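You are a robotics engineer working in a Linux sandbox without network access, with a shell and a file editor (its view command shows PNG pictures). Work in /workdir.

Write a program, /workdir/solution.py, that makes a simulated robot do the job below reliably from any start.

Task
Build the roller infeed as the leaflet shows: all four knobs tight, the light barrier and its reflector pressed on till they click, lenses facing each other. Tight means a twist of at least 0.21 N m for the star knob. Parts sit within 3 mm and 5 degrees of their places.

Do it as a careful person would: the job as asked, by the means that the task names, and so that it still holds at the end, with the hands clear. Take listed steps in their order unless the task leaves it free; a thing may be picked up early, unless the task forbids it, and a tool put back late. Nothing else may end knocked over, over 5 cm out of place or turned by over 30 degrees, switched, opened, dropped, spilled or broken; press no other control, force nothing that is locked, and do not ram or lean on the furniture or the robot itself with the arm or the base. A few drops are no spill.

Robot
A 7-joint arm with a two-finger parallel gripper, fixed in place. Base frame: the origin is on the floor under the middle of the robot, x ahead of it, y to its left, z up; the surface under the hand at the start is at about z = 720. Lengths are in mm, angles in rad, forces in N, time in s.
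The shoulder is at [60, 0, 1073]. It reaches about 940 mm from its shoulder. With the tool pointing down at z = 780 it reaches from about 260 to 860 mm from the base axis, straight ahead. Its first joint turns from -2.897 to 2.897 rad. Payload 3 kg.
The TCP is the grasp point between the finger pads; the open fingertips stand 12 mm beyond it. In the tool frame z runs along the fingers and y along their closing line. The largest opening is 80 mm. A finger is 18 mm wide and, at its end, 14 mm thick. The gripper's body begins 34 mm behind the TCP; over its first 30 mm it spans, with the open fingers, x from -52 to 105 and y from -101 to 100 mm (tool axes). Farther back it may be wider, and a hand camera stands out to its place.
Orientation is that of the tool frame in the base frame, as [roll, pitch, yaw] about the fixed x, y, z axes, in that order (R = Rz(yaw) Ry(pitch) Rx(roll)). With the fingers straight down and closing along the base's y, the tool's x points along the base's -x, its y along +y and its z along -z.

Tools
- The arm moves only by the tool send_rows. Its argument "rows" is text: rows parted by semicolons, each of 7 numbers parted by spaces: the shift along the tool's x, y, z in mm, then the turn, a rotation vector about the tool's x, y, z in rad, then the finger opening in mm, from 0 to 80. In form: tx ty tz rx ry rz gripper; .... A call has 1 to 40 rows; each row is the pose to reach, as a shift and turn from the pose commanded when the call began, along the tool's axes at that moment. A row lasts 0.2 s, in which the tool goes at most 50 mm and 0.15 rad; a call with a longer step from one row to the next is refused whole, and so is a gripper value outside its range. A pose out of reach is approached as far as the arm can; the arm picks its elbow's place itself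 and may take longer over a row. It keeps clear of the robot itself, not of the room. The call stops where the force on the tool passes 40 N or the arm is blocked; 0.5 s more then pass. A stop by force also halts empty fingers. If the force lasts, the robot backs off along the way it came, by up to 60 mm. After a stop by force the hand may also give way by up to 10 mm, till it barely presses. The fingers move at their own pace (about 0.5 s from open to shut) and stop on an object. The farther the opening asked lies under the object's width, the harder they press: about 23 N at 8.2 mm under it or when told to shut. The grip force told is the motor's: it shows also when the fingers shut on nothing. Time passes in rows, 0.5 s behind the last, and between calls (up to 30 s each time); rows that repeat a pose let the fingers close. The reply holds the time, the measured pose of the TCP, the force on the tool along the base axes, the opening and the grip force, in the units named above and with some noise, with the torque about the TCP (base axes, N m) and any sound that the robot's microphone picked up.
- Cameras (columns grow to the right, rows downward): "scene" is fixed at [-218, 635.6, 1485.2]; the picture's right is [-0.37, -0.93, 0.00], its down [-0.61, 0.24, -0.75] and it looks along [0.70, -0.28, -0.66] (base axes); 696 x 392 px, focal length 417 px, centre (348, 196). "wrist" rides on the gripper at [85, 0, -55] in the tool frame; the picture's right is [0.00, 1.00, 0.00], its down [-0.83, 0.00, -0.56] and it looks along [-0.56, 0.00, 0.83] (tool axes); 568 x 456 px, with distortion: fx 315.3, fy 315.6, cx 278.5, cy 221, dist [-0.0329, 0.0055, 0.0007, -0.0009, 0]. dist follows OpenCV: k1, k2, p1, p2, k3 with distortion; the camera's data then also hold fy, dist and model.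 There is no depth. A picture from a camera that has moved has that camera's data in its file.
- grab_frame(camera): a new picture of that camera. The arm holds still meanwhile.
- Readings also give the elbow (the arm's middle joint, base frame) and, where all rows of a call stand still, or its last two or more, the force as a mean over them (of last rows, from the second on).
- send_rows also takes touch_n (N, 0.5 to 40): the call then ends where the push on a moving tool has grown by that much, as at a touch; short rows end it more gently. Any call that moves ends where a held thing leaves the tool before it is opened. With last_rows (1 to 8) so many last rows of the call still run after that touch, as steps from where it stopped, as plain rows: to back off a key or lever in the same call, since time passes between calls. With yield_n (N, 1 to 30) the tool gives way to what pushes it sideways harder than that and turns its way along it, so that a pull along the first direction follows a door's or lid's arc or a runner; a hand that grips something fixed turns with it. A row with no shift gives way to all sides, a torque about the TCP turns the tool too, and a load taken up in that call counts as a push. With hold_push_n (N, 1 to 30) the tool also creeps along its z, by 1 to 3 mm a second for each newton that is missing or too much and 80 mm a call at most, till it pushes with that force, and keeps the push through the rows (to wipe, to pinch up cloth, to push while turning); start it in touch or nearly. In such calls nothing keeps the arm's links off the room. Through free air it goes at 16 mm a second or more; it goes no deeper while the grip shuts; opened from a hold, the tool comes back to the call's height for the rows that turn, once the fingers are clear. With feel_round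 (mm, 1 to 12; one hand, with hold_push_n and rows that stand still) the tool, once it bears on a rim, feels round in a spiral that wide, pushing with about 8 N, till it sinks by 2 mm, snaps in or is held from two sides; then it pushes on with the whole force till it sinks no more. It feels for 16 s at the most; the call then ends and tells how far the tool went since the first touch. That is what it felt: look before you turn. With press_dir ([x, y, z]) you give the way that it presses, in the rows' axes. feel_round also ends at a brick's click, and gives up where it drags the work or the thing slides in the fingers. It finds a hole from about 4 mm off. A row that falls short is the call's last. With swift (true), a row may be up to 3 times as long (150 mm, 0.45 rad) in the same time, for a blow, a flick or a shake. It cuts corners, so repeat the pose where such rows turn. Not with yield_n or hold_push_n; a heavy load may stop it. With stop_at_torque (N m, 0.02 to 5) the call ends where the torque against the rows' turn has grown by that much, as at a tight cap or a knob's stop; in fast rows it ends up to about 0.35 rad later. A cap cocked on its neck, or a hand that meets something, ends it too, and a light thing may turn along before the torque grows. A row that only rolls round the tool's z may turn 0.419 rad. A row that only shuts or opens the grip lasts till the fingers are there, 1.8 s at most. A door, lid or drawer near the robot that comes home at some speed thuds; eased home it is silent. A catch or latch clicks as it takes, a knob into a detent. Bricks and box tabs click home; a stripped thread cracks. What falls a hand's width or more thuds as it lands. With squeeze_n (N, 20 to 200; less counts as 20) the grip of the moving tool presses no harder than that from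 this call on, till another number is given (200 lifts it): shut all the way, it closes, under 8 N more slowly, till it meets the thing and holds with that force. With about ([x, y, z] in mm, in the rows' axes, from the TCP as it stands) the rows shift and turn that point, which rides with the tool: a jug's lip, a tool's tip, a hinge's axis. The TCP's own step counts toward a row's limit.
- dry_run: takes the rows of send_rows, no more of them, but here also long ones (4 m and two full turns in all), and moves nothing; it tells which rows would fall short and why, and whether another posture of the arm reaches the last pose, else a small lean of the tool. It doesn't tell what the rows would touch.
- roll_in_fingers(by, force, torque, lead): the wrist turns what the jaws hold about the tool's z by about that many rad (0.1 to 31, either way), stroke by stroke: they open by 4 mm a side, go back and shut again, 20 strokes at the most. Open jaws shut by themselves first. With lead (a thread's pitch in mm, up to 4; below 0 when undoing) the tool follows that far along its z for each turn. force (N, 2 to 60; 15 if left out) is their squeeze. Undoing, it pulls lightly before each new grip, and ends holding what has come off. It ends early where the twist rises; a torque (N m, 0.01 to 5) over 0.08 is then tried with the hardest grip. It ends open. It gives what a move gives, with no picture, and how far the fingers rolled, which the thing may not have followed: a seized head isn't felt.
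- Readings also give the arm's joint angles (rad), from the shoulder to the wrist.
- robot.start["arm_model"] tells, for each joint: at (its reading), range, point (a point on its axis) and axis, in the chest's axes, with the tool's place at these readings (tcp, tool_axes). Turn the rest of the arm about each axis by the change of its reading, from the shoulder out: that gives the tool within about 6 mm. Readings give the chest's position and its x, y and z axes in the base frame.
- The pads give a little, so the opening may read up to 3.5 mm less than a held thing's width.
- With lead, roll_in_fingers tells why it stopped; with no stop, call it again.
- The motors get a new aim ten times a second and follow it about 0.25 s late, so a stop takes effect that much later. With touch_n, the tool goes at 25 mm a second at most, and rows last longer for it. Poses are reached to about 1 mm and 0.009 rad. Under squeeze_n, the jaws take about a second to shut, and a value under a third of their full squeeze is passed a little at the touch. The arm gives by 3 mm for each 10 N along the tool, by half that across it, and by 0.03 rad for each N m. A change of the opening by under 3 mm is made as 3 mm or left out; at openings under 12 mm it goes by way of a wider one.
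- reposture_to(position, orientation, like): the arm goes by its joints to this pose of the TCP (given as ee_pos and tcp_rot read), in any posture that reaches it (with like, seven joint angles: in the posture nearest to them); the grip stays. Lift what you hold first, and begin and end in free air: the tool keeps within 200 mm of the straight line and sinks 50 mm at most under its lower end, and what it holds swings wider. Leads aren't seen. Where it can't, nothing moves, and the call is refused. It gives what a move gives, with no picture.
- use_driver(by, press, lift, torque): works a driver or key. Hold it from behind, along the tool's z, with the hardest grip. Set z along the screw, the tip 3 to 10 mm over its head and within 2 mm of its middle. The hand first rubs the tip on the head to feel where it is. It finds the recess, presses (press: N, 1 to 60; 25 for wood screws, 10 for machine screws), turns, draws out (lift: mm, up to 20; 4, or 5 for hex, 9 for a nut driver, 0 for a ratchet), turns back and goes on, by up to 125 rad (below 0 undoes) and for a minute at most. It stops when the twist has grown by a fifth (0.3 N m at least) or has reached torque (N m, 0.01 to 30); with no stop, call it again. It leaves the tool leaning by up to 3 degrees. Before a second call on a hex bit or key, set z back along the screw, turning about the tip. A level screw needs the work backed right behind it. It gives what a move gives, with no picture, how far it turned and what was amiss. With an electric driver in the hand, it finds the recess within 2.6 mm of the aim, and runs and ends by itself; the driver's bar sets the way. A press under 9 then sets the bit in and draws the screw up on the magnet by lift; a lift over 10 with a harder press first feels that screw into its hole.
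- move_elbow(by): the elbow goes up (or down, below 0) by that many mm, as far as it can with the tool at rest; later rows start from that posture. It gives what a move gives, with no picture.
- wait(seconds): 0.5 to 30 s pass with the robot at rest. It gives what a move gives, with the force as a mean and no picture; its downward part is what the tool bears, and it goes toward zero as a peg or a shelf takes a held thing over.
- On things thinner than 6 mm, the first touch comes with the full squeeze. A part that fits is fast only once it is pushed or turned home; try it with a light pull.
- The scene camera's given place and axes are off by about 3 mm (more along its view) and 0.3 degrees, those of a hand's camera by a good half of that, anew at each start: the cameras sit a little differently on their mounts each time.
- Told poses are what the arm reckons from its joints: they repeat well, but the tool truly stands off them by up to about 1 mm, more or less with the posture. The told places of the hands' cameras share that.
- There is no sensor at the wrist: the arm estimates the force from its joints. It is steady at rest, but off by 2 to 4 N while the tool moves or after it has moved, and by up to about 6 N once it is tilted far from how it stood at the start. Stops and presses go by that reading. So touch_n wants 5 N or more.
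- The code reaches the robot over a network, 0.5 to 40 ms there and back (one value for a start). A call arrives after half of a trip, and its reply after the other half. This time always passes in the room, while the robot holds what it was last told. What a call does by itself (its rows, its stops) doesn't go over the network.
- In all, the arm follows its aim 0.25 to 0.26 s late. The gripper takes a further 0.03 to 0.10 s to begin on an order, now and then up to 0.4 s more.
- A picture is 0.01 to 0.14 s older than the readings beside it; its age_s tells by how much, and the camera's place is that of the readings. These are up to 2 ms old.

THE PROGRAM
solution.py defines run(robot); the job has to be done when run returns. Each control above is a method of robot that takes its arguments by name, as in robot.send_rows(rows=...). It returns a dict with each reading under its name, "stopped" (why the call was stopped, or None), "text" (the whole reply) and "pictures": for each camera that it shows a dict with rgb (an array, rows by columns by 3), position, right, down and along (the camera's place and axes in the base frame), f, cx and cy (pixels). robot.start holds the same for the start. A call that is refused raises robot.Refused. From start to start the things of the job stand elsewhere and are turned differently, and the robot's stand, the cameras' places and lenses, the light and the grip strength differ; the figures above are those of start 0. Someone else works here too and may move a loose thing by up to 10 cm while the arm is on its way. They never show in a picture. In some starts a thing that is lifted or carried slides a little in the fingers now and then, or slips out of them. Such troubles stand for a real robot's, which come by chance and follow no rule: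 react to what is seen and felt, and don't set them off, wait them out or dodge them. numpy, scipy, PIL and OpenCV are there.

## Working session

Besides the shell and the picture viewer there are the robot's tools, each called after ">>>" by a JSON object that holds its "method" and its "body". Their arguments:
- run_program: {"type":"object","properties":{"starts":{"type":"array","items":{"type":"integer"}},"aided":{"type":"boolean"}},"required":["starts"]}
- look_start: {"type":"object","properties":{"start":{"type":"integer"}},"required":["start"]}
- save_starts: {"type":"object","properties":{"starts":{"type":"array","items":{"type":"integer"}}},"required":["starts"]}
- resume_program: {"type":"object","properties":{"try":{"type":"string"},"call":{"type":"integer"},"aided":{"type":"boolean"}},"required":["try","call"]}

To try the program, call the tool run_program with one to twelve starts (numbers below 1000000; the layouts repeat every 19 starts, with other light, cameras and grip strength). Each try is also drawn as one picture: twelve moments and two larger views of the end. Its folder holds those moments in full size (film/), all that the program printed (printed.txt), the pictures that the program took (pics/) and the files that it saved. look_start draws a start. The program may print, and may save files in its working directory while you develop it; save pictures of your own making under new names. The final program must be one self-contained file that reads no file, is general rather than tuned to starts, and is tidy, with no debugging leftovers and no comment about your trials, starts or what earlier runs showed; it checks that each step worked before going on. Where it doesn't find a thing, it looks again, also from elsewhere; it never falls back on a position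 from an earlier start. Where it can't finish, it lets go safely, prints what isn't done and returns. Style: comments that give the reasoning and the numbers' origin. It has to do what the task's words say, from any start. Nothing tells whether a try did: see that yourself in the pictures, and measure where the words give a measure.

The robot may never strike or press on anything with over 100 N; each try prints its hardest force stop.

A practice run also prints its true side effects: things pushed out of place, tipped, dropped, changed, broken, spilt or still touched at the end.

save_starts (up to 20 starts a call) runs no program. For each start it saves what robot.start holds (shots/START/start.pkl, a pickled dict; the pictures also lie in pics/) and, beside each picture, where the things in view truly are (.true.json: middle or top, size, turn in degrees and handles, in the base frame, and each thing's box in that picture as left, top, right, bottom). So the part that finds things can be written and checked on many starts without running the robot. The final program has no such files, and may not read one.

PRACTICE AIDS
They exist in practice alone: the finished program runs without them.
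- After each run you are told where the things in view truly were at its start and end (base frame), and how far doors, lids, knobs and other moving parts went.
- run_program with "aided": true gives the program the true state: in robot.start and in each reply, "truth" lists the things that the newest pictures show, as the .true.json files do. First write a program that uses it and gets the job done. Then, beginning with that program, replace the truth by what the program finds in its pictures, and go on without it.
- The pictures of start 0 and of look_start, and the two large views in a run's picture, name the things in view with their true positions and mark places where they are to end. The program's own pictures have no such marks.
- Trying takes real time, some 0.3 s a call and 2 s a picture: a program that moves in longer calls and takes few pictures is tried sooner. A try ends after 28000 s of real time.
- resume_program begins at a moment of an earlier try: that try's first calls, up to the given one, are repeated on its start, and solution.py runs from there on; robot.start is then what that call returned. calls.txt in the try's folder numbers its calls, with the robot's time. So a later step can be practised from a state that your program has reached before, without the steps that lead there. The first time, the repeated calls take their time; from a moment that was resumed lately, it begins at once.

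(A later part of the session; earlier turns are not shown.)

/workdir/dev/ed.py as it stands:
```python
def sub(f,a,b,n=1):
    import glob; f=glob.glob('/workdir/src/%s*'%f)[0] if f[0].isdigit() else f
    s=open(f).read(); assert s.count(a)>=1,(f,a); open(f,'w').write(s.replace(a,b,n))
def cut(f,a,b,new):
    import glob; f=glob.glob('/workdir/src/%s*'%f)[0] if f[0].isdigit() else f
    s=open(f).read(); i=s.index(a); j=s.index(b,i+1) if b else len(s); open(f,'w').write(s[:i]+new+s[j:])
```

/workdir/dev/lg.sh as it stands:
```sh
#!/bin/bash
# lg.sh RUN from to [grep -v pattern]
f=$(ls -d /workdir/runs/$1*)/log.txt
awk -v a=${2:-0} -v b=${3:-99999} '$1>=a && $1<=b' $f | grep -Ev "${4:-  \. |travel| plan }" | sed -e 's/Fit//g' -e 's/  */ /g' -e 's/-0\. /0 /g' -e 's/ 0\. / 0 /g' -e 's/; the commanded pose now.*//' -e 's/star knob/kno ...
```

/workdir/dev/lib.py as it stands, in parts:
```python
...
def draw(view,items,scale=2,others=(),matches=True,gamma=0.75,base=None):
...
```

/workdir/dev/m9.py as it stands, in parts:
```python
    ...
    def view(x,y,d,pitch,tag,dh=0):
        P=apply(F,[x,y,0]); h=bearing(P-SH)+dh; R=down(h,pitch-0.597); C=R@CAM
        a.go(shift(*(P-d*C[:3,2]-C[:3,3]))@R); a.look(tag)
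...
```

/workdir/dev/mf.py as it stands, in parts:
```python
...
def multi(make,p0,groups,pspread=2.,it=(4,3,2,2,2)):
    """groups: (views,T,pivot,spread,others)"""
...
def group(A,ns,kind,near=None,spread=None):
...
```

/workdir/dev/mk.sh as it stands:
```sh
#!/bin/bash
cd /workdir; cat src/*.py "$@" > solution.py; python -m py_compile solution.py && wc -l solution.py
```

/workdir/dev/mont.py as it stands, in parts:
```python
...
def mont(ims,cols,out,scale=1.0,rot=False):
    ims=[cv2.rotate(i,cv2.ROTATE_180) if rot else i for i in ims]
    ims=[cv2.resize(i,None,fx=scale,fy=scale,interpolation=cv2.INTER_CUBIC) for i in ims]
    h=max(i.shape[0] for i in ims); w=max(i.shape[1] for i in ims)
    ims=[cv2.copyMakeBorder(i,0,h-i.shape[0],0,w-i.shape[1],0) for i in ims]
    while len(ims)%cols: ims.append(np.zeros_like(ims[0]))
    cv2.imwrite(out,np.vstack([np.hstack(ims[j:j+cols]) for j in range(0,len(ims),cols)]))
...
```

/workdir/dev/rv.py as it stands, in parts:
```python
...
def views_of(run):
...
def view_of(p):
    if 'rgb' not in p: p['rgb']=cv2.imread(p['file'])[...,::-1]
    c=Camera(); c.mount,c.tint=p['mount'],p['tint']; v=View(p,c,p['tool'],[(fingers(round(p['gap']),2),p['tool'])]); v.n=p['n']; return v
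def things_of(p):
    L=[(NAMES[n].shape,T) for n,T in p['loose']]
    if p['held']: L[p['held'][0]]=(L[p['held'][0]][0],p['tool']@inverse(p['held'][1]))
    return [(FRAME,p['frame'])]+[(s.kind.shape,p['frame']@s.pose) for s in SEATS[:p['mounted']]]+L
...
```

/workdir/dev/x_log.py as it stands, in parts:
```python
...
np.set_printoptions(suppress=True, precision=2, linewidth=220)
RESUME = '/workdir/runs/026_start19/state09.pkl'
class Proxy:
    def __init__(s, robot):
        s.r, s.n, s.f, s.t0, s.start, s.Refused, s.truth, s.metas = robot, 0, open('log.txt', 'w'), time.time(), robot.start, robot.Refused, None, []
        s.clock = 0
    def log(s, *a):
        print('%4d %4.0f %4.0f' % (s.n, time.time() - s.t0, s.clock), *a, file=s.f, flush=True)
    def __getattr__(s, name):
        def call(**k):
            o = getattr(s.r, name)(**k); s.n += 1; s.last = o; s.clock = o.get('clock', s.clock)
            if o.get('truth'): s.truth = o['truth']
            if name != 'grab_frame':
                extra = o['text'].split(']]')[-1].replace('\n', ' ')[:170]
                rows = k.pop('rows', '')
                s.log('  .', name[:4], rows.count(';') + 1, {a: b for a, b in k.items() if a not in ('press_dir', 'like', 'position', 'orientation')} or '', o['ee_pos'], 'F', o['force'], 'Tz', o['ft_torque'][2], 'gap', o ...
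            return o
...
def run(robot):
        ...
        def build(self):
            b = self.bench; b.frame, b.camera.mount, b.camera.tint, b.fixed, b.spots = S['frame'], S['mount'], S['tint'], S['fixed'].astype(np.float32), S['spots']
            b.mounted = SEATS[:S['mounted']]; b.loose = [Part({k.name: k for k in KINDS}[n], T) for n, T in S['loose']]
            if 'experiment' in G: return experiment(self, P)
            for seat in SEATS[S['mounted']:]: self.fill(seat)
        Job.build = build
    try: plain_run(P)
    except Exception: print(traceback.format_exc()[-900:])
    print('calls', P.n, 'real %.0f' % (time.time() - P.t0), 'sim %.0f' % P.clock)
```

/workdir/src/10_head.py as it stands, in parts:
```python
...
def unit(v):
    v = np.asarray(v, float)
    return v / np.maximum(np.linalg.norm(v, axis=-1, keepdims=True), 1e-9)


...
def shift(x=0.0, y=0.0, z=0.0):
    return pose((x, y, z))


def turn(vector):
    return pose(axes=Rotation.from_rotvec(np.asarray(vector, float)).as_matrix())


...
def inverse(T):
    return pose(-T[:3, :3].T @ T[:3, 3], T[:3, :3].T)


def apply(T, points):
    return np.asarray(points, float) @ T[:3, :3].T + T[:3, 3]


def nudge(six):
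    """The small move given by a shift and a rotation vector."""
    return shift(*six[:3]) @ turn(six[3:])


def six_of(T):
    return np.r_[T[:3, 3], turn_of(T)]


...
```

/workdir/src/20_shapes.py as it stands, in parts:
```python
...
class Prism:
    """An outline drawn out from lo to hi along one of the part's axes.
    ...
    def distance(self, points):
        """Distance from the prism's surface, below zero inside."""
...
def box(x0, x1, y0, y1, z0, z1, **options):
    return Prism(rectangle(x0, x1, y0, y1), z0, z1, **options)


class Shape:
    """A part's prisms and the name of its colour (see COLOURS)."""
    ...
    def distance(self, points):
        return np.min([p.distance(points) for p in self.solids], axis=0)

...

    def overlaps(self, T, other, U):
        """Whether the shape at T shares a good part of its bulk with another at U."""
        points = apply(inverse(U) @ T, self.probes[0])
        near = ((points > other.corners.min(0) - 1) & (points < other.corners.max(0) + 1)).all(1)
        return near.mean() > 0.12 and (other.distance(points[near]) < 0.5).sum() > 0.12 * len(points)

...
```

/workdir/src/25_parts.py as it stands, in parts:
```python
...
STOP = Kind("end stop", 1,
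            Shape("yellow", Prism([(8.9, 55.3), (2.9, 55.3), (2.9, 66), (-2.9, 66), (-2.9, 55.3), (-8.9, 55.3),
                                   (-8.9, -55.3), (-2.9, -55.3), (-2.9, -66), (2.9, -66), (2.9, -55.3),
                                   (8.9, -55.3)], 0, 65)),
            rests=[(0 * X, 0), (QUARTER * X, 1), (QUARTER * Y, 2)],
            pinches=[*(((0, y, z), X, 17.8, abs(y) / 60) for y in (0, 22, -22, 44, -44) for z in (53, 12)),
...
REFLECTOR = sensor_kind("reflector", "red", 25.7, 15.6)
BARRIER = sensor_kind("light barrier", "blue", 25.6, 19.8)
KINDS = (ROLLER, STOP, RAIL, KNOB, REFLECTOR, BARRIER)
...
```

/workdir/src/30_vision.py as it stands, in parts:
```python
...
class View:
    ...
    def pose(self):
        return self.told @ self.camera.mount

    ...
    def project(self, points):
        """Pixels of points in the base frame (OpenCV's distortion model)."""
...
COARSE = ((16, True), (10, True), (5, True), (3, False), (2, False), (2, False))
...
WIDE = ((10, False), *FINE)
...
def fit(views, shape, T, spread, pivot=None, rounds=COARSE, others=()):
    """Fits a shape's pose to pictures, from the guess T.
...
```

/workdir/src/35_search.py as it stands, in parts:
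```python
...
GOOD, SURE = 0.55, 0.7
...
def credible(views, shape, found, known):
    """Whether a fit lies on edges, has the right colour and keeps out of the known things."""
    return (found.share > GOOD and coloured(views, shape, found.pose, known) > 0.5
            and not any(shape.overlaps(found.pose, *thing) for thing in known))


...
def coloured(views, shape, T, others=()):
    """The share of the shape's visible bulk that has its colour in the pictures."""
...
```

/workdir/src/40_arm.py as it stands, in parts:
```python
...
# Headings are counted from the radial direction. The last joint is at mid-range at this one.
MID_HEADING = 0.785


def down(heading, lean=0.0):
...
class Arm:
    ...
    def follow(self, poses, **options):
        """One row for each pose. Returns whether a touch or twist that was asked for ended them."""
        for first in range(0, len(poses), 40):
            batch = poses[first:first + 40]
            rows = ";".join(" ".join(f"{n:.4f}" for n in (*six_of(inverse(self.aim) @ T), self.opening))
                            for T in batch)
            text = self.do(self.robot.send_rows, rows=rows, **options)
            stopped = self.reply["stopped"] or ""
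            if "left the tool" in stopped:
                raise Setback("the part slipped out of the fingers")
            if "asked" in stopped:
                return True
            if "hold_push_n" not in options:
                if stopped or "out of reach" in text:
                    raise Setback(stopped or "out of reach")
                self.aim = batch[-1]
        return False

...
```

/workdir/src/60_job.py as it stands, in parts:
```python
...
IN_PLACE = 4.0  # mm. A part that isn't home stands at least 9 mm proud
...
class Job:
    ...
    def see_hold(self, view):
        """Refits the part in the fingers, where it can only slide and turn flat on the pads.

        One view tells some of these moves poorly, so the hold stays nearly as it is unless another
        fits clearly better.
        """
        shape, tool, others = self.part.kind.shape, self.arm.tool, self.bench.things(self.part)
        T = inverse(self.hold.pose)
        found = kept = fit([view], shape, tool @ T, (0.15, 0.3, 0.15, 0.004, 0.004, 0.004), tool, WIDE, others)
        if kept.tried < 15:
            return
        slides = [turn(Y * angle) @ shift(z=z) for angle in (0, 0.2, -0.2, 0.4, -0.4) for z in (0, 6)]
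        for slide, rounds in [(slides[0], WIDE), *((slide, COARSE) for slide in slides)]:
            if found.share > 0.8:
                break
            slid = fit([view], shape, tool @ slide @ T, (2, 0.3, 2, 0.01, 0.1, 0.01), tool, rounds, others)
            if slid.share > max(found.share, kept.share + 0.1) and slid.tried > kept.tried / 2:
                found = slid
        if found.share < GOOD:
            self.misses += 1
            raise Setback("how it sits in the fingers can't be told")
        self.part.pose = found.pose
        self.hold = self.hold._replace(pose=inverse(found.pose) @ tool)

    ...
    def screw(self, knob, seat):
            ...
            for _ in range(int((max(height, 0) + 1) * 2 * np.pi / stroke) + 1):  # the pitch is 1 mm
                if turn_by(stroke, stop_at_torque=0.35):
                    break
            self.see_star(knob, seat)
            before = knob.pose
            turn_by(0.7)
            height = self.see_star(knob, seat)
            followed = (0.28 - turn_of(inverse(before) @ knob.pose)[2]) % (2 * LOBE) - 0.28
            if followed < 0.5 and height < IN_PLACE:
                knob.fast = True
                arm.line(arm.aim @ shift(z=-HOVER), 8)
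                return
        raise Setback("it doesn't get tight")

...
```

```bash
cd /workdir/dev; ./lg.sh 027 0 9999 '  \. |travel| plan |confirm.*True|lift|frame_in' | head -120
```

```text
256 === FILL seat9 knob
266 see_hold [v266]  [(1.00/79) (1.00/79)]x1 slid [-0.12 0.69 -0.1 0 0. 0 ] truth off [-0.2 1.6 -0.5] yaw -73.0 tilt 0
268 see_hold [v268]  [(0.99/84) (0.99/84)]x1 slid [ 0.01 0 0.02 0 0. 0 ] truth off [ 0.6 1.8 -0.3] yaw -73.0 tilt 0
270 lower [[760. 250. 720. 0 0 -2.84] 1.50]  off [ 0.17 1.25 -0.45 0 0 0 ]
281 free_turn [knob@[759.2 248.5 740.7] seat9] -> [3.49 3.33 3.18 3.02] 25
283 see_hold [v283]  [(0.67/123) (0.80/126)]x5 slid [ 0.16 -0.32 -0.07 0.01 0.02 0.01] truth off [-1.3 0 -0.8] yaw 20.0 tilt 0
285 see_hold [v285]  [(0.70/125) (0.61/122)]x12 slid [-0.07 0.13 -0.14 0 0 0 ] truth off [-0.9 -0.3 0 ] yaw 21.0 tilt 1
287 lower [[550.7 526.07 770.13 0 0 -1.22] 6.50]  off [-0.12 -0.72 5.16 0 0. 0 ]
289 start_thread [[550.7 526.07 770.13 0 0 -1.22] [3.49 3.33 3.18 3.02]] -> True 
292 free_turn [knob@[549.9 526.5 795.8] seat9] -> [3.49 3.33 3.18 3.02] 25
294 see_star [knob@[550.7 526. 795.6] seat9] -> 5.31 [(0.80/138) (0.80/141)]x6 yaw 3 truth off [ 1.7 0 -0.4] yaw 165.0 tilt 0
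337 see_star [knob@[550.4 526.4 790.5] seat9] -> 0.21 [(0.83/145) (0.78/144)]x6 yaw 7 truth off [ 1.4 0.4 -0.5] yaw 169.0 tilt 0
342 see_star [knob@[550.6 526. 790.5] seat9] -> 0.17 [(0.79/148) (0.82/153)]x6 yaw 1 truth off [ 1.6 0 -0.5] yaw 163.0 tilt 0
343 === FILL seat10 knob
353 see_hold [v353]  [(0.99/89) (0.99/89)]x1 slid [-0.27 0.47 -0.38 0 0. 0 ] truth off [-0.2 0.4 -0.7] yaw -64.0 tilt 1
355 see_hold [v355]  [(1.00/89) (1.00/89)]x1 slid [ 0.13 0.2 0.18 0 0. 0 ] truth off [ 0.1 1. -0.3] yaw -64.0 tilt 1
357 see_hold [v357]  [(1.00/89) (1.00/89)]x1 slid [-0.02 0.1 -0.04 0 0. 0 ] truth off [ 0.2 1. -0.2] yaw -64.0 tilt 1
359 see_hold [v359]  [(1.00/89) (1.00/89)]x1 slid [ 0.03 0 -0.01 0 0. 0 ] truth off [ 0.1 1. -0.3] yaw -64.0 tilt 1
361 lower [[730. 220. 720. 0 0 -2.7] 1.50]  off [-3.9 -0.62 0.01 0 0 0.01]
372 free_turn [knob@[732.7 222.9 740.7] seat10] -> [3.30 3.14 2.98 2.82] 25
374 see_hold [v374]  [(0.69/122) (0.80/123)]x2 slid [0.35 0.15 0.02 0 0.03 0 ] truth off [-0.8 0 0.3] yaw 9.0 tilt 0
376 see_hold [v376]  [(0.76/123) (0.62/123)]x12 slid [ 0.04 -0.11 0.01 0 0. 0 ] truth off [-1.1 -0.2 -0.5] yaw 9.0 tilt 1
378 lower [[651.03 427.41 770.34 0 0 -1.42] 6.50]  off [ 0.65 -0.48 5.12 0 0 0 ]
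380 start_thread [[651.03 427.41 770.34 0 0 -1.42] [3.30 3.14 2.98 2.82]] -> True 
383 free_turn [knob@[650.6 427.1 795.1] seat10] -> [3.30 3.14 2.98 2.82] 25
385 see_star [knob@[650.4 427.1 795.2] seat10] -> 4.92 [(0.75/141) (0.83/139)]x6 yaw 65 truth off [ 1.4 0.1 -0.8] yaw 154.0 tilt 0
428 see_star [knob@[650.4 427.3 790.6] seat10] -> 0.34 [(0.82/152) (0.80/152)]x6 yaw 69 truth off [ 1.4 0.3 -0.4] yaw 159.0 tilt 0
433 see_star [knob@[650.5 427.1 790.4] seat10] -> 0.11 [(0.20/148) (0.77/145)]x6 yaw 61 truth off [ 0.5 0.1 -0.6] yaw 151.0 tilt 0
434 === FILL seat11 knob
445 see_hold [v445]  [(0.70/168) (0.74/170)]x12 slid [ 0.26 -0.01 0.19 0 0. 0 ] truth off [ 0.3 0.4 -1.4] yaw -146.0 tilt 90
447 see_hold [v447]  [(0.71/167) (0.74/167)]x12 slid [-0.1 0.06 -0.38 0 0. 0 ] truth off [ 0 0 -2.] yaw -146.0 tilt 90
449 lower [[578.61 79.35 734.1 0.07 2.19 2.19] 1.50]  off [-0.48 -0.01 -0.02 0 0. 0 ]
462 see_hold [v462]  [(0.59/135) (0.67/109)]x12 slid [ 0.15 -0.13 0.85 0.01 0.04 0 ] truth off [-0.1 1.4 -0.9] yaw -64.0 tilt 0
464 see_hold [v464]  [(0.68/134) (0.62/110)]x12 slid [-0.02 -0.13 -0.12 0 0. 0 ] truth off [-0.1 1.8 -0.6] yaw -64.0 tilt 2
466 lower [[580. 70. 720. 0 0 -2.69] 1.50]  off [ 0.71 -0.1 0.13 0 0. 0 ]
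477 free_turn [knob@[578. 70.6 740.7] seat11] -> [3.50 3.34 3.19 3.03] 25
479 see_hold [v479]  [(0.71/124) (0.75/125)]x12 slid [ 0.23 -0.27 0.04 0 0. 0 ] truth off [-0.5 -1.3 -0.1] yaw 92.0 tilt 1
481 see_hold [v481]  [(0.71/119) (0.48/115)]x12 slid [ 0.13 -0.08 -0.05 0 0 0. ] truth off [-0.6 -1.2 -0.2] yaw 92.0 tilt 1
483 lower [[441.4 416.25 769.89 0 0 0.04] 6.50]  off [ 0.12 0.3 5.62 0.01 0 0 ]
485 start_thread [[441.4 416.25 769.89 0 0 0.04] [3.50 3.34 3.19 3.03]] -> True 
488 free_turn [knob@[441.8 416.5 795.5] seat11] -> [3.50 3.34 3.19 3.03] 25
490 see_star [knob@[441.8 416.1 795.3] seat11] -> 4.72 [(0.87/137) (0.84/139)]x6 yaw 3 truth off [ 0.8 1.1 -0.7] yaw -123.0 tilt 0
533 see_star [knob@[441.8 416.3 790.6] seat11] -> 0.02 [(0.76/135) (0.76/136)]x6 yaw 13 truth off [ 0.8 1.3 -0.4] yaw -113.0 tilt 0
538 see_star [knob@[442. 416. 790.7] seat11] -> 0.13 [(0.74/148) (0.74/145)]x6 yaw 0 truth off [ 1. 1. -0.3] yaw -126.0 tilt 0
539 === FILL seat12 knob
550 see_hold [v550]  [(0.75/111) (0.73/111)]x12 slid [-0.2 0.63 -0.26 0 0 0. ] truth off [ 0.4 0.7 -1.6] yaw -28.0 tilt 90
552 see_hold [v552]  [(0.69/111) (0.71/110)]x12 slid [-0.02 0.13 0.04 0 0. 0 ] truth off [-0.3 0.6 -1.2] yaw -29.0 tilt 90
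554 lower [[750.67 41.16 734.1 1.24 -1.17 -1.17] 1.50]  off [-0.12 0.49 -0.01 0 0.01 0 ]
567 see_hold [v567]  [(0.99/88) (0.99/88)]x1 slid [-0.07 0.42 -0.11 0 0. 0 ] truth off [-0.2 1.1 -0.3] yaw -87.0 tilt 0
569 see_hold [v569]  [(0.99/87) (0.99/87)]x1 slid [ 0.03 0.29 0.14 0 0. 0 ] truth off [-0.1 1.9 -1. ] yaw -87.0 tilt 0
571 lower [[760. 40. 720. 0 0 -3.08] 1.50]  off [-0.39 0.15 -0.35 0 0 0 ]
583 free_turn [knob@[759.6 39.8 740.7] seat12] -> [3.25 3.10 2.94 2.78] 25
585 see_hold [v585]  [(0.73/132) (0.35/123)]x12 slid [ 0.32 -0.12 0.13 0 0.01 0 ] truth off [-1.4 -0.3 0 ] yaw 42.0 tilt 1
587 see_hold [v587]  [(0.72/123) (0.27/110)]x12 slid [ 0.25 -0.21 0.13 0 0 0. ] truth off [-1.4 -0.4 -0.5] yaw 42.0 tilt 1
589 lower [[541.96 316.92 769.6 0 0 -0.83] 6.50]  off [ 0.1 0.17 5.54 -0.01 -0.01 0 ]
591 start_thread [[541.96 316.92 769.6 0 0 -0.83] [3.25 3.10 2.94 2.78]] -> True 
594 free_turn [knob@[542.4 317.2 795.1] seat12] -> [3.25 3.10 2.94 2.78] 25
596 see_star [knob@[542.2 317.4 795.4] seat12] -> 4.77 [(0.78/129) (0.78/130)]x6 yaw 24 truth off [ 1.2 0.4 -0.6] yaw -173.0 tilt 0
639 see_star [knob@[542.3 317.7 790.1] seat12] -> -0.50 [(0.75/135) (0.76/136)]x6 yaw 31 truth off [ 1.3 0.7 -0.9] yaw -166.0 tilt 0
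644 see_star [knob@[542.2 316.6 790.6] seat12] -> 0.04 [(0.79/153) (0.22/153)]x6 yaw 21 truth off [ 1.2 -0.4 -0.4] yaw -177.0 tilt 0
645 === FILL seat13 reflector
648 read_marks [reflector@[668.3 12.2 727.8] v648]  turned [0 0 3.14]
655 see_hold [v655]  [(0.80/55) (1.00/30)]x4 slid [-3.57 0.05 2.67 -0.01 0.09 0 ] truth off [-0.7 2.3 -2. ] yaw -165.0 tilt 1
657 see_hold [v657]  [(1.00/30) (1.00/30)]x1 slid [ 0.01 0 0.01 0 0 0. ] truth off [-0.6 2.4 -2.6] yaw -165.0 tilt 5
659 see_hold [v659]  [(1.00/30) (1.00/30)]x1 slid [ 0.02 0 0.02 0 0 0. ] truth off [-0.7 2.3 -2.5] yaw -165.0 tilt 5
661 see_hold [v661]  [(1.00/30) (1.00/30)]x1 slid [ 0.01 0 0. 0 0 0. ] truth off [-0.7 2.3 -2.6] yaw -165.0 tilt 5
663 lower [[700. 40. 720. 0 0. 0.25] 1.50]  off [ 2.8 1.28 -1.81 0.01 0 0.01]
670 read_marks [reflector@[702.8 38.5 740.8] v670]  turned [0. 0 0.]
677 see_hold [v677]  [(0.96/76) (0.96/76)]x1 slid [ 0.37 -0.14 0.29 0 0. 0 ] truth off [-0.2 -0.5 0 ] yaw -45.0 tilt 0
679 see_hold [v679]  [(0.97/76) (0.97/76)]x1 slid [ 0.26 0.16 0.15 0 0 0. ] truth off [ 0 0.6 -0.6] yaw -45.0 tilt 0
681 lower [[714.07 368.17 766.05 0 0. 2.36] 11]  off [-1.11 -0.36 10.42 0 0 0. ]
682 feel_in [22] -> True 
685 confirm [reflector@[714.1 368.2 786.8] [v685]] -> False [(0.95/104) (0.95/104)]x5 moved [0. 0 0. 0 0. 0.] truth off [ 1.1 1.2 -0.2] yaw -45.0 tilt 0
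693 review [[v689 v691 v693]]  2
693 find_missing [[v689 v691 v693] [[714.07 368.17 720. 0 0. 0 ] [480 480 72]]] -> True missing []; last [('light barrier@[635.4 132.2 729.9]', array([0., 1., 0.]), 'truth off [-0.6 0.2 -0.1
693 search [[714.07 368.17 766.05]]  
693 === FILL seat14 light barrier
695 read_marks [light barrier@[635.3 132.9 729.9] v695]  turned [0. 0 0.]
702 see_hold [v702]  [(0.70/60) (1.00/62)]x2 slid [-0.64 0.14 -0.83 0 0.02 0 ] truth off [-0.5 1.2 -0.4] yaw -25.0 tilt 89
704 see_hold [v704]  [(1.00/58) (1.00/58)]x1 slid [ 0.17 -0.36 0.17 0 0. 0 ] truth off [ 0.5 0.3 -0.1] yaw -25.0 tilt 90
706 lower [[678.78 148.8 729.9 1.54 -0.34 -0.34] 1.50]  off [ 1.19 -0.27 -1.01 -0.01 0 0 ]
712 read_marks [light barrier@[670.3 130. 729.9] v712]  turned [0. 0 0.]
719 see_hold [v719]  [(0.26/61) (0.93/60)]x4 slid [-1.05 0.04 -0.36 -0.01 0.05 0 ] truth off [-0.2 0.6 -0.1] yaw -145.0 tilt 1
721 see_hold [v721]  [(1.00/58) (1.00/58)]x1 slid [ 0.14 0.01 0.14 0 0 0 ] truth off [-0.1 0.8 -0.4] yaw -145.0 tilt 2
723 lower [[670. 130. 720. 0 0 -2.54] 1.50]  off [ 0.98 -0.2 0.75 0 0 0.01]
730 read_marks [light barrier@[669.6 128.9 740.8] v730]  turned [0. 0 0.]
737 see_hold [v737]  [(1.00/79) (1.00/79)]x1 slid [ 0.31 -0.18 0.24 0 0.01 0 ] truth off [ 0.1 -0.3 -0.5] yaw -45.0 tilt 0
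739 see_hold [v739]  [(0.82/79) (0.82/79)]x1 slid [ 0.03 0.21 -0.16 0 0 0. ] truth off [-0.5 0.1 0 ] yaw -45.0 tilt 0
741 lower [[602.45 255.16 766.18 0 0 -0.78] 11]  off [ 0.39 -0.47 1.23 0 0 0 ]
742 feel_in [22] -> True 
```

```bash
cd /workdir/dev; ./lg.sh 027 350 362 'plan|see_hold'; echo; ./lg.sh 027 653 664 'plan|see_hold'; echo;  ./lg.sh 027 286 343 'plan|see_|send 3 |send [0-9]* \[.*gap 4' | cut -c1-170; ./lg.sh 027 740 743 xx
```

```text
350 . send 3 {'squeeze_n': 200} [744.7, 199.6, 739.3] F [0.3, 0.6, -0.5] Tz 0.0 gap 30.8 q3 0.42 
351 . send 6 {'touch_n': 12} [744.6, 199.7, 759.4] F [0.0, 1.1, 0.0] Tz -0.12 gap 30.8 q3 0.43 
351 lift [20 Move(hold [ 0 5.2 38. 1.58 -1.58 0.91] w31 take 47 leave 47 goal [730. 220. 720. 0 0 -2.7] lean 60 stop)] -> True 
352 . send 28 [735.3, 217.1, 776.9] F [1.7, 0.7, 2.0] Tz 0.22 gap 30.8 q3 0.19 
352 travel [[732.12 215.48 777.22 -1.16 -1.83 -0.67] knob@[734.2 212.9 734.1] [[ 0 5.2 38. 1.58 -1.58 0.91] [ 0 5. 37.22 1.58 -1.58 0.92] 31 0.75]]  err [-0.22 3.57 0.26 8.11 0.24 -6.7 ]
354 . send 3 [734.5, 217.4, 765.2] F [0.4, 2.2, 2.7] Tz 0.18 gap 30.8 q3 0.19 
356 . send 2 [734.5, 217.4, 765.3] F [0.6, 2.2, 2.8] Tz 0.19 gap 30.8 q3 0.19 
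358 . send 2 [734.5, 217.4, 765.2] F [0.6, 2.0, 2.7] Tz 0.2 gap 30.8 q3 0.19 
360 . send 2 [734.5, 217.4, 765.3] F [0.4, 2.1, 2.6] Tz 0.18 gap 30.8 q3 0.19 
361 . send 8 {'touch_n': 6} [734.6, 217.5, 757.2] F [1.7, 1.2, 3.6] Tz 0.29 gap 30.8 q3 0.19 stopped in row 7: touch
361 lower [[730. 220. 720. 0 0 -2.7] 1.50]  off [-3.9 -0.62 0.01 0 0 0.01]
362 . send 3 [734.6, 217.5, 757.2] F [2.0, 1.1, 3.3] Tz 0.29 gap 46.7 q3 0.19 

653 . send 6 {'touch_n': 12} [657.8, 27.5, 757.9] F [1.1, -2.3, 0.8] Tz -0.09 gap 25.1 q3 -0.66 
653 lift [20 Move(hold [ 0 -10.39 39.5 -1.58 -1.58 -0.91] w26 take 41.7 leave 41.7 goal [700. 40. 720. 0 0. 0.25] lean 60 stop)] -> True 
654 . send 15 [704.3, 31.7, 778.7] F [-0.7, 2.5, 2.6] Tz 0.07 gap 25.1 q3 0.30 
654 travel [[702.42 30.6 779.04 -1.35 -1.74 -0.78] reflector@[668.3 12.3 727.8] [[ 0 -10.39 39.5 -1.58 -1.58 -0.91] [ 0 -9.71 39.04 -1.58 -1.58 -0.91] 25.70 1.50]]  err [0 2.09 0.69 10.33 3.
656 . send 2 [704.9, 31.8, 771.1] F [-0.1, 1.0, 2.1] Tz -0.04 gap 25.1 q3 0.28 
658 . send 2 [704.9, 31.6, 771.2] F [-0.1, 1.0, 2.2] Tz -0.05 gap 25.1 q3 0.28 
660 . send 2 [704.9, 31.6, 771.1] F [-0.3, 1.0, 2.0] Tz -0.06 gap 25.1 q3 0.28 
662 . send 2 [704.9, 31.6, 771.1] F [-0.4, 0.9, 2.3] Tz -0.06 gap 25.1 q3 0.28 
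663 . send 8 {'touch_n': 6} [705.0, 32.1, 761.6] F [0.0, 0.7, 4.3] Tz 0.09 gap 25.1 q3 0.28 stopped in row 7: touch
663 lower [[700. 40. 720. 0 0. 0.25] 1.50]  off [ 2.8 1.28 -1.81 0.01 0 0.01]
664 . send 3 [705.0, 32.1, 761.5] F [0.1, 0.4, 3.5] Tz 0.09 gap 42.2 q3 0.28 

286 . send 2 [551.2, 525.5, 820.4] F [0.3, 0.0, 1.4] Tz 0.03 gap 31.2 q3 0.46 
287 . send 9 {'touch_n': 6} [550.1, 525.8, 814.3] F [0.1, 0.3, 0.1] Tz 0.01 gap 31.2 q3 0.45 stopped in row 5: touch
287 lower [[550.7 526.07 770.13 0 0 -1.22] 6.50]  off [-0.12 -0.72 5.16 0 0. 0 ]
289 . send 27 [550.3, 525.7, 814.1] F [-4.5, -2.0, 0.4] Tz 0.04 gap 31.2 q3 -0.22 
289 start_thread [[550.7 526.07 770.13 0 0 -1.22] [3.49 3.33 3.18 3.02]] -> True 
291 . send 6 [551.3, 526.0, 849.2] F [1.4, -0.2, 0.1] Tz 0.0 gap 47.1 q3 -0.23 
292 confirm [knob@[549.9 526.5 795.8] [v292]] -> True [(0.84/119) (0.87/121)]x5 moved [ 0.89 0.49 0 0 0 0.01] truth off [ 0.9 0.5 -0.2] yaw 165.0 tilt 0
292 free_turn [knob@[549.9 526.5 795.8] seat9] -> [3.49 3.33 3.18 3.02] 25
293 . send 28 [550.8, 526.7, 836.1] F [-1.7, 0.0, 0.1] Tz -0.12 gap 47.1 q3 0.35 
293 travel [[550.04 526.15 836.59 3.11 -0.41 0 ]]  err [ 0.59 -0.73 0.49 -0.6 -2. -3.55]
295 . send 2 [550.8, 526.7, 836.1] F [-2.0, -0.2, 0.2] Tz -0.12 gap 47.1 q3 0.35 
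296 . send 6 {'touch_n': 10} [551.0, 526.9, 811.6] F [0.4, 0.9, 0.9] Tz -0.09 gap 47.1 q3 0.34 
297 . send 2 [551.1, 526.9, 811.7] F [0.4, 1.0, 0.9] Tz -0.09 gap 47.1 q3 0.34 
299 . send 23 {'stop_at_torque': 0.35} [549.6, 525.9, 811.1] F [-1.9, -3.0, -0.3] Tz 0.0 gap 31.2 q3 -0.23 
301 . send 24 [551.0, 526.1, 811.5] F [1.5, 0.3, 2.5] Tz -0.05 gap 46.4 q3 0.35 
303 . send 23 {'stop_at_torque': 0.35} [549.5, 525.9, 811.2] F [-3.0, -3.2, 1.7] Tz -0.16 gap 31.2 q3 -0.24 
305 . send 24 [551.3, 526.6, 811.3] F [0.5, 0.9, 0.9] Tz -0.04 gap 46.4 q3 0.34 
307 . send 23 {'stop_at_torque': 0.35} [549.5, 525.9, 811.0] F [-0.9, -0.5, 0.8] Tz -0.08 gap 31.2 q3 -0.23 
309 . send 24 [551.1, 526.5, 811.6] F [-0.9, 0.3, 0.7] Tz -0.05 gap 46.4 q3 0.36 
311 . send 23 {'stop_at_torque': 0.35} [549.5, 525.9, 811.4] F [-2.0, -1.4, 1.7] Tz -0.09 gap 31.2 q3 -0.23 
313 . send 24 [551.1, 525.9, 811.6] F [1.3, -0.9, -0.1] Tz -0.11 gap 46.4 q3 0.35 
315 . send 23 {'stop_at_torque': 0.35} [549.7, 526.0, 811.5] F [-1.3, -2.3, 1.1] Tz -0.09 gap 31.2 q3 -0.22 
317 . send 24 [551.1, 526.2, 811.9] F [1.4, 1.4, 0.3] Tz -0.15 gap 46.4 q3 0.35 
319 . send 23 {'stop_at_torque': 0.35} [549.5, 526.1, 811.5] F [-4.3, -3.9, 3.4] Tz 0.0 gap 31.2 q3 -0.24 
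321 . send 24 [551.4, 525.8, 812.0] F [0.6, 0.9, 0.7] Tz -0.01 gap 46.4 q3 0.34 
323 . send 23 {'stop_at_torque': 0.35} [549.5, 526.3, 811.5] F [-3.9, -3.4, 2.6] Tz 0.01 gap 31.2 q3 -0.23 
325 . send 24 [550.7, 525.9, 811.8] F [1.5, 0.5, -0.8] Tz -0.08 gap 46.4 q3 0.35 
327 . send 23 {'stop_at_torque': 0.35} [549.8, 525.9, 811.3] F [-3.2, -2.6, 0.8] Tz -0.1 gap 31.2 q3 -0.21 
329 . send 24 [550.6, 526.5, 811.6] F [0.0, 0.1, -0.3] Tz -0.02 gap 46.4 q3 0.36 
331 . send 23 {'stop_at_torque': 0.35} [550.0, 525.9, 811.2] F [-2.1, -4.4, 1.1] Tz -0.07 gap 31.2 q3 -0.20 
333 . send 24 [550.5, 525.9, 811.6] F [0.8, 0.0, 0.6] Tz 0.03 gap 46.4 q3 0.37 
335 . send 23 {'stop_at_torque': 0.35} [550.5, 525.5, 811.3] F [-0.3, -0.9, 0.2] Tz -0.24 gap 31.2 q3 -0.19 stopped in row 23: the torque grew by the amount asked; the co
338 . send 24 [550.0, 526.4, 811.7] F [0.5, 0.8, 1.6] Tz -0.13 gap 46.4 q3 0.39 
340 . send 5 [550.4, 525.6, 811.6] F [0.4, -1.3, 0.4] Tz 0.16 gap 31.2 q3 0.27 
343 . send 6 [549.8, 526.7, 846.4] F [-0.3, -0.3, -0.3] Tz -0.13 gap 46.4 q3 0.28 
343 === FILL seat10 knob
740 . send 2 [602.3, 255.1, 814.2] F [-0.6, 0.1, 0.3] Tz -0.03 gap 25.5 q3 0.39 
741 . send 12 {'touch_n': 6} [602.3, 254.6, 801.3] F [-0.1, 0.1, 1.9] Tz -0.01 gap 25.5 q3 0.36 stopped in row 10: touch
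741 lower [[602.45 255.16 766.18 0 0 -0.78] 11]  off [ 0.39 -0.47 1.23 0 0 0 ]
742 . send 3 {'hold_push_n': 22, 'feel_round': 3} [601.6, 254.2, 800.0] F [1.0, 1.5, 0.3] Tz 0.0 gap 25.5 q3 0.38 heard: snap stopped in row 3: it sank and bears again, or is held from two s
742 feel_in [22] -> True 
743 . send 3 [601.6, 254.1, 800.1] F [0.8, 0.9, 0.2] Tz -0.04 gap 35.3 q3 0.38 
```

```bash
cd /workdir/dev; cat > t36.py <<'E'
from mf import *
A=views_of('027')
p=A[685]; v=view_of(p); th=things_of(p); k=[i for i,t in enumerate(th) if t[0] is REFLECTOR.shape][0]; S,T=th.pop(k)
print(coloured([v],S,T,th),[S.overlaps(T,*t) for t in th])
def sens(c):
    return lambda p: Shape(c,box(-p[0],p[0],-p[1],p[1],p[2],p[3]))
ims=[]
for kind,G,p0 in ((REFLECTOR,[group(A,[n],REFLECTOR) for n in (655,677)]+[group(A,[648,650],REFLECTOR,(668,12)),group(A,[666,670,672],REFLECTOR,(702,38)),group(A,[685,689,691,693],REFLECTOR,(714,368))],[12.85,7.8,0,41.5]),
   (BARRIER,[group(A,[n],BARRIER) for n in (702,719,737)]+[group(A,[695,697],BARRIER,(635,133)),group(A,[709,712,714],BARRIER,(670,130)),group(A,[726,730,732],BARRIER,(670,130))],[12.8,9.9,0,41.5])):
    mk=sens(kind.shape.colour); p,Ts=multi(mk,p0,G)
    for g,T in list(zip(G,Ts))[:5]:
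        v=g[0][0]; c=(v.project(apply(T,[0,0,21]))*2.5).astype(int); ims.append(np.pad(draw(v,[(mk(p),T)],2.5,g[4],gamma=0.7),((200,200),(200,200),(0,0)))[c[1]:c[1]+400,c[0]:c[0]+400])
mont(ims,5,'/workdir/v/a.png')
A=views_of('026')
def stop(p): return Shape("yellow", Prism([(p[0], p[1]), (p[2], p[1]), (p[2], p[3]), (-p[2], p[3]), (-p[2], p[1]), (-p[0], p[1]),(-p[0], -p[1]), (-p[2], -p[1]), (-p[2], -p[3]), (p[2], -p[3]), (p[2], -p[1]),(p[0], -p[1])], 0, p[4]))
multi(stop,[8.9,55.3,2.9,66,65],[group(A,[183],STOP),group(A,[176,178],STOP,(878,148))])
E
python t36.py
```

```text
0.9850746268656716 [np.True_, np.False_, np.False_, np.False_, np.False_, np.False_, np.False_, np.False_, np.False_, np.False_, np.False_, np.False_, np.False_, np.False_, np.False_]
[12.88  7.8  -0.04 41.57]
[655] [ 0.51  0.47  0.   -0.    0.    0.  ] ['0.79/56']
[677] [-0.17 -0.59 -0.    0.   -0.   -0.  ] ['0.96/76']
[648, 650] [ 0.16 -0.   -0.16 -0.   -0.   -0.  ] ['1.00/71', '1.00/96']
[666, 670, 672] [ 0.12  0.14 -0.02  0.   -0.   -0.01] ['0.82/95', '1.00/72', '1.00/104']
[685, 689, 691, 693] [-0.94 -0.95 -0.1   0.   -0.    0.01] ['0.96/91', '1.00/59', '0.97/58', '0.90/59']
[12.86  9.63  0.23 41.94]
[702] [ 0.21  0.99  0.01  0.   -0.    0.  ] ['1.00/59']
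[719] [ 2.32  0.74  0.    0.   -0.    0.01] ['0.73/82']
[737] [-0.2  -0.86 -0.   -0.   -0.   -0.  ] ['0.99/81']
[695, 697] [ 0.29  0.31 -0.15  0.   -0.   -0.  ] ['1.00/75', '1.00/106']
[709, 712, 714] [ 0.31  0.51 -0.13  0.   -0.   -0.  ] ['1.00/108', '1.00/74', '1.00/101']
[726, 730, 732] [ 0.28 -0.33  0.17  0.    0.   -0.01] ['0.38/102', '1.00/74', '0.87/110']
[ 8.78 56.02  3.   66.95 64.4 ]
[183] [ 0.06  0.47  0.   -0.    0.    0.01] ['0.95/200']
[176, 178] [ 0.61 -0.14  0.26 -0.    0.   -0.  ] ['0.92/219', '0.97/248']
```

View /workdir/v/a.png

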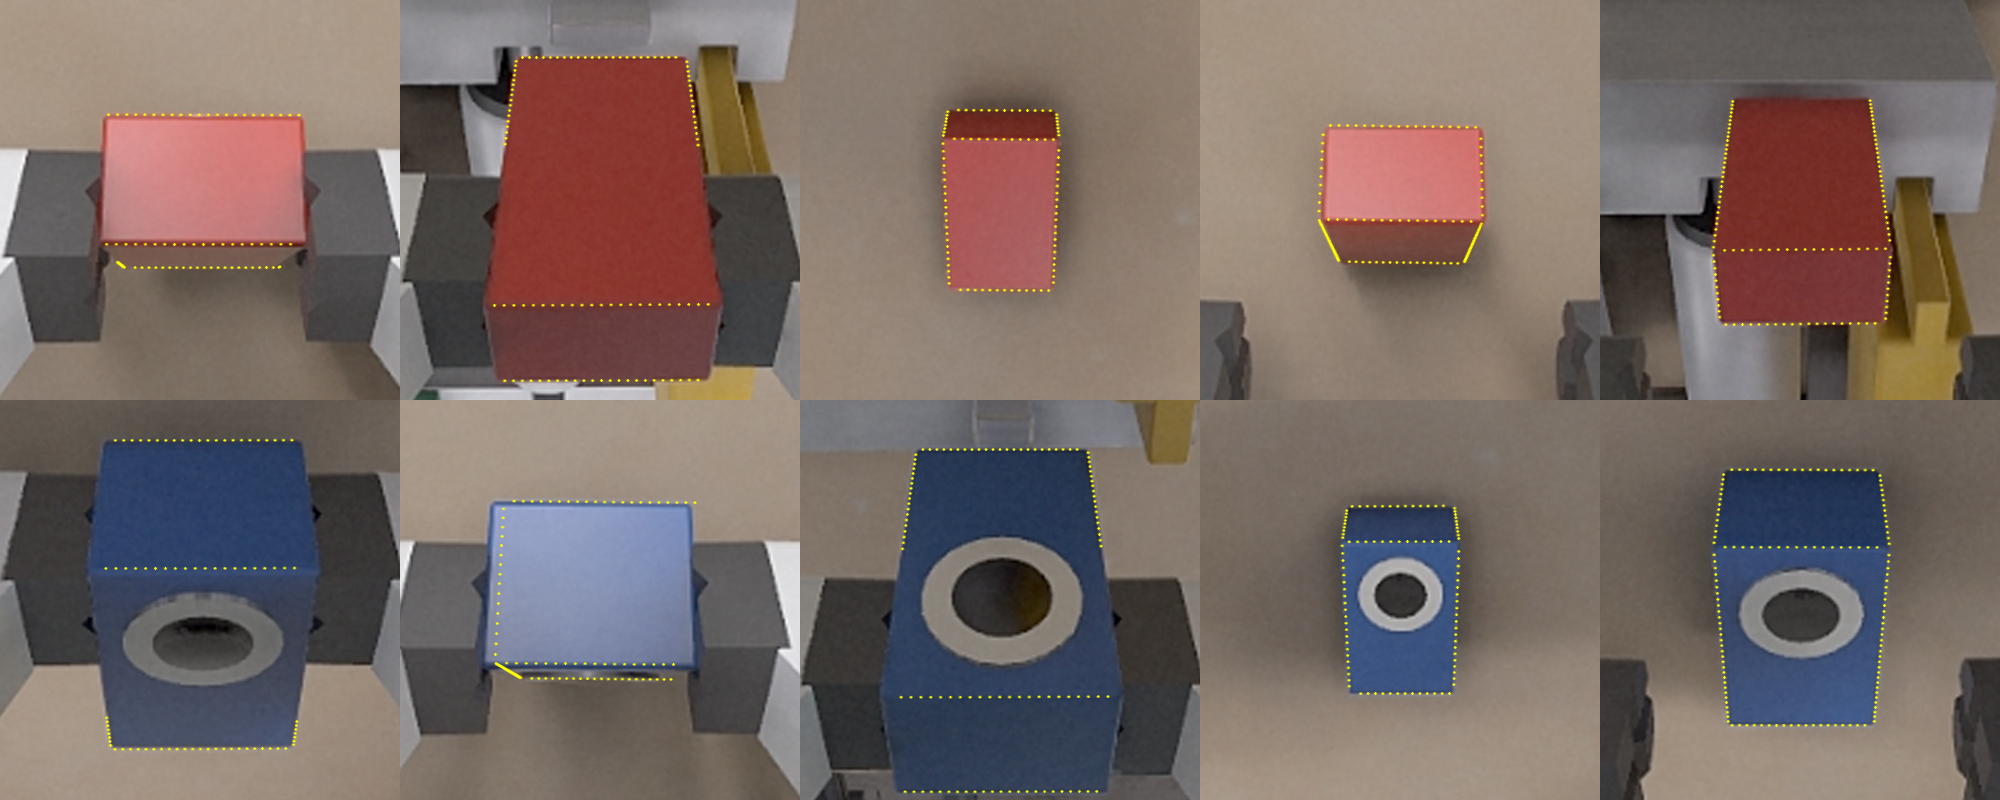

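```bash
cd /workdir/dev; python - <<'E'
from ed import *
sub('20','''    def overlaps(self, T, other, U):
        """Whether the shape at T shares a good part of its bulk with another at U."""''','''    def overlaps(self, T, other, U, share=0.12):
        """Whether the shape at T has that share of its bulk in common with another at U."""''')
sub('20','near.mean() > 0.12 and (other.distance(points[near]) < 0.5).sum() > 0.12 * len(points)','near.mean() > share and (other.distance(points[near]) < 0.5).sum() > share * len(points)')
sub('35','shape.overlaps(found.pose, *thing) for','shape.overlaps(found.pose, *thing, share=0.25) for')
sub('25','''Prism([(8.9, 55.3), (2.9, 55.3), (2.9, 66), (-2.9, 66), (-2.9, 55.3), (-8.9, 55.3),
                                   (-8.9, -55.3), (-2.9, -55.3), (-2.9, -66), (2.9, -66), (2.9, -55.3),
                                   (8.9, -55.3)], 0, 65)),''','''Prism([(8.9, 56), (3, 56), (3, 66.6), (-3, 66.6), (-3, 56), (-8.9, 56), (-8.9, -56),
                                   (-3, -56), (-3, -66.6), (3, -66.6), (3, -56), (8.9, -56)], 0, 64.8)),''')
sub('25','"blue", 25.6, 19.8','"blue", 25.7, 19.5')
sub('40','''                self.aim = batch[-1]
''','''                # The robot's true aim lies within half a step of its resolution from where it stands.
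                self.aim = self.tool @ nudge(six_of(inverse(self.tool) @ batch[-1]).clip(-HALF_STEP, HALF_STEP))
''')
sub('40','''MID_HEADING = 0.785
''','''MID_HEADING = 0.785
HALF_STEP = np.array([0.5, 0.5, 0.5, 0.0045, 0.0045, 0.0045])  # the task: poses are reached to 1 mm and 0.009 rad
''')
cut('60','        T = inverse(self.hold.pose)\n        found = kept','        if found.share < GOOD:\n            self.misses','''        T, ray = inverse(self.hold.pose), unit(self.part.middle - view.eye)
        across = unit(np.cross(tool[:3, 1], ray))
        sight = pose(self.part.middle, np.c_[across, np.cross(ray, across), ray])
        found = kept = fit([view], shape, tool @ T, (1, 0.4, 0.1, 0.004, 0.004, 0.004), sight, WIDE, others)
        if kept.tried < 15:
            return
        slides = [turn(Y * angle) @ shift(z=z) for angle in (0, 0.2, -0.2, 0.4, -0.4) for z in (0, 6)]
        for slide, rounds in [(slides[0], WIDE), *((slide, COARSE) for slide in slides)]:
            slid = fit([view], shape, tool @ slide @ T, (2, 0.3, 2, 0.01, 0.1, 0.01), tool, rounds, others)
            slid = slid._replace(share=slid.share * min(1.25 * slid.tried / kept.tried, 1))
            if slid.share > max(found.share, kept.share + 0.1):
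                found = slid
            if found.share > SURE:
                break
''')
sub('60','if followed < 0.5 and height < IN_PLACE:','if followed < 0.5 and height < 2:')
sub('x_log.py',"RESUME = '/workdir/runs/026_start19/state09.pkl'","RESUME = None")
sub('x_log.py',"""            o = getattr(s.r, name)(**k); s.n""","""            t = time.time(); o = getattr(s.r, name)(**k); s.spent[name] += time.time() - t; s.n""")
sub('x_log.py',"        s.clock = 0\n","        s.clock = 0; s.spent = collections.Counter()\n")
sub('x_log.py',"'sim %.0f' % P.clock)","'sim %.0f' % P.clock, {k[:4]: round(v) for k, v in P.spent.items()})")
E
./mk.sh dev/x_log.py
```

```text
1992 solution.py
```

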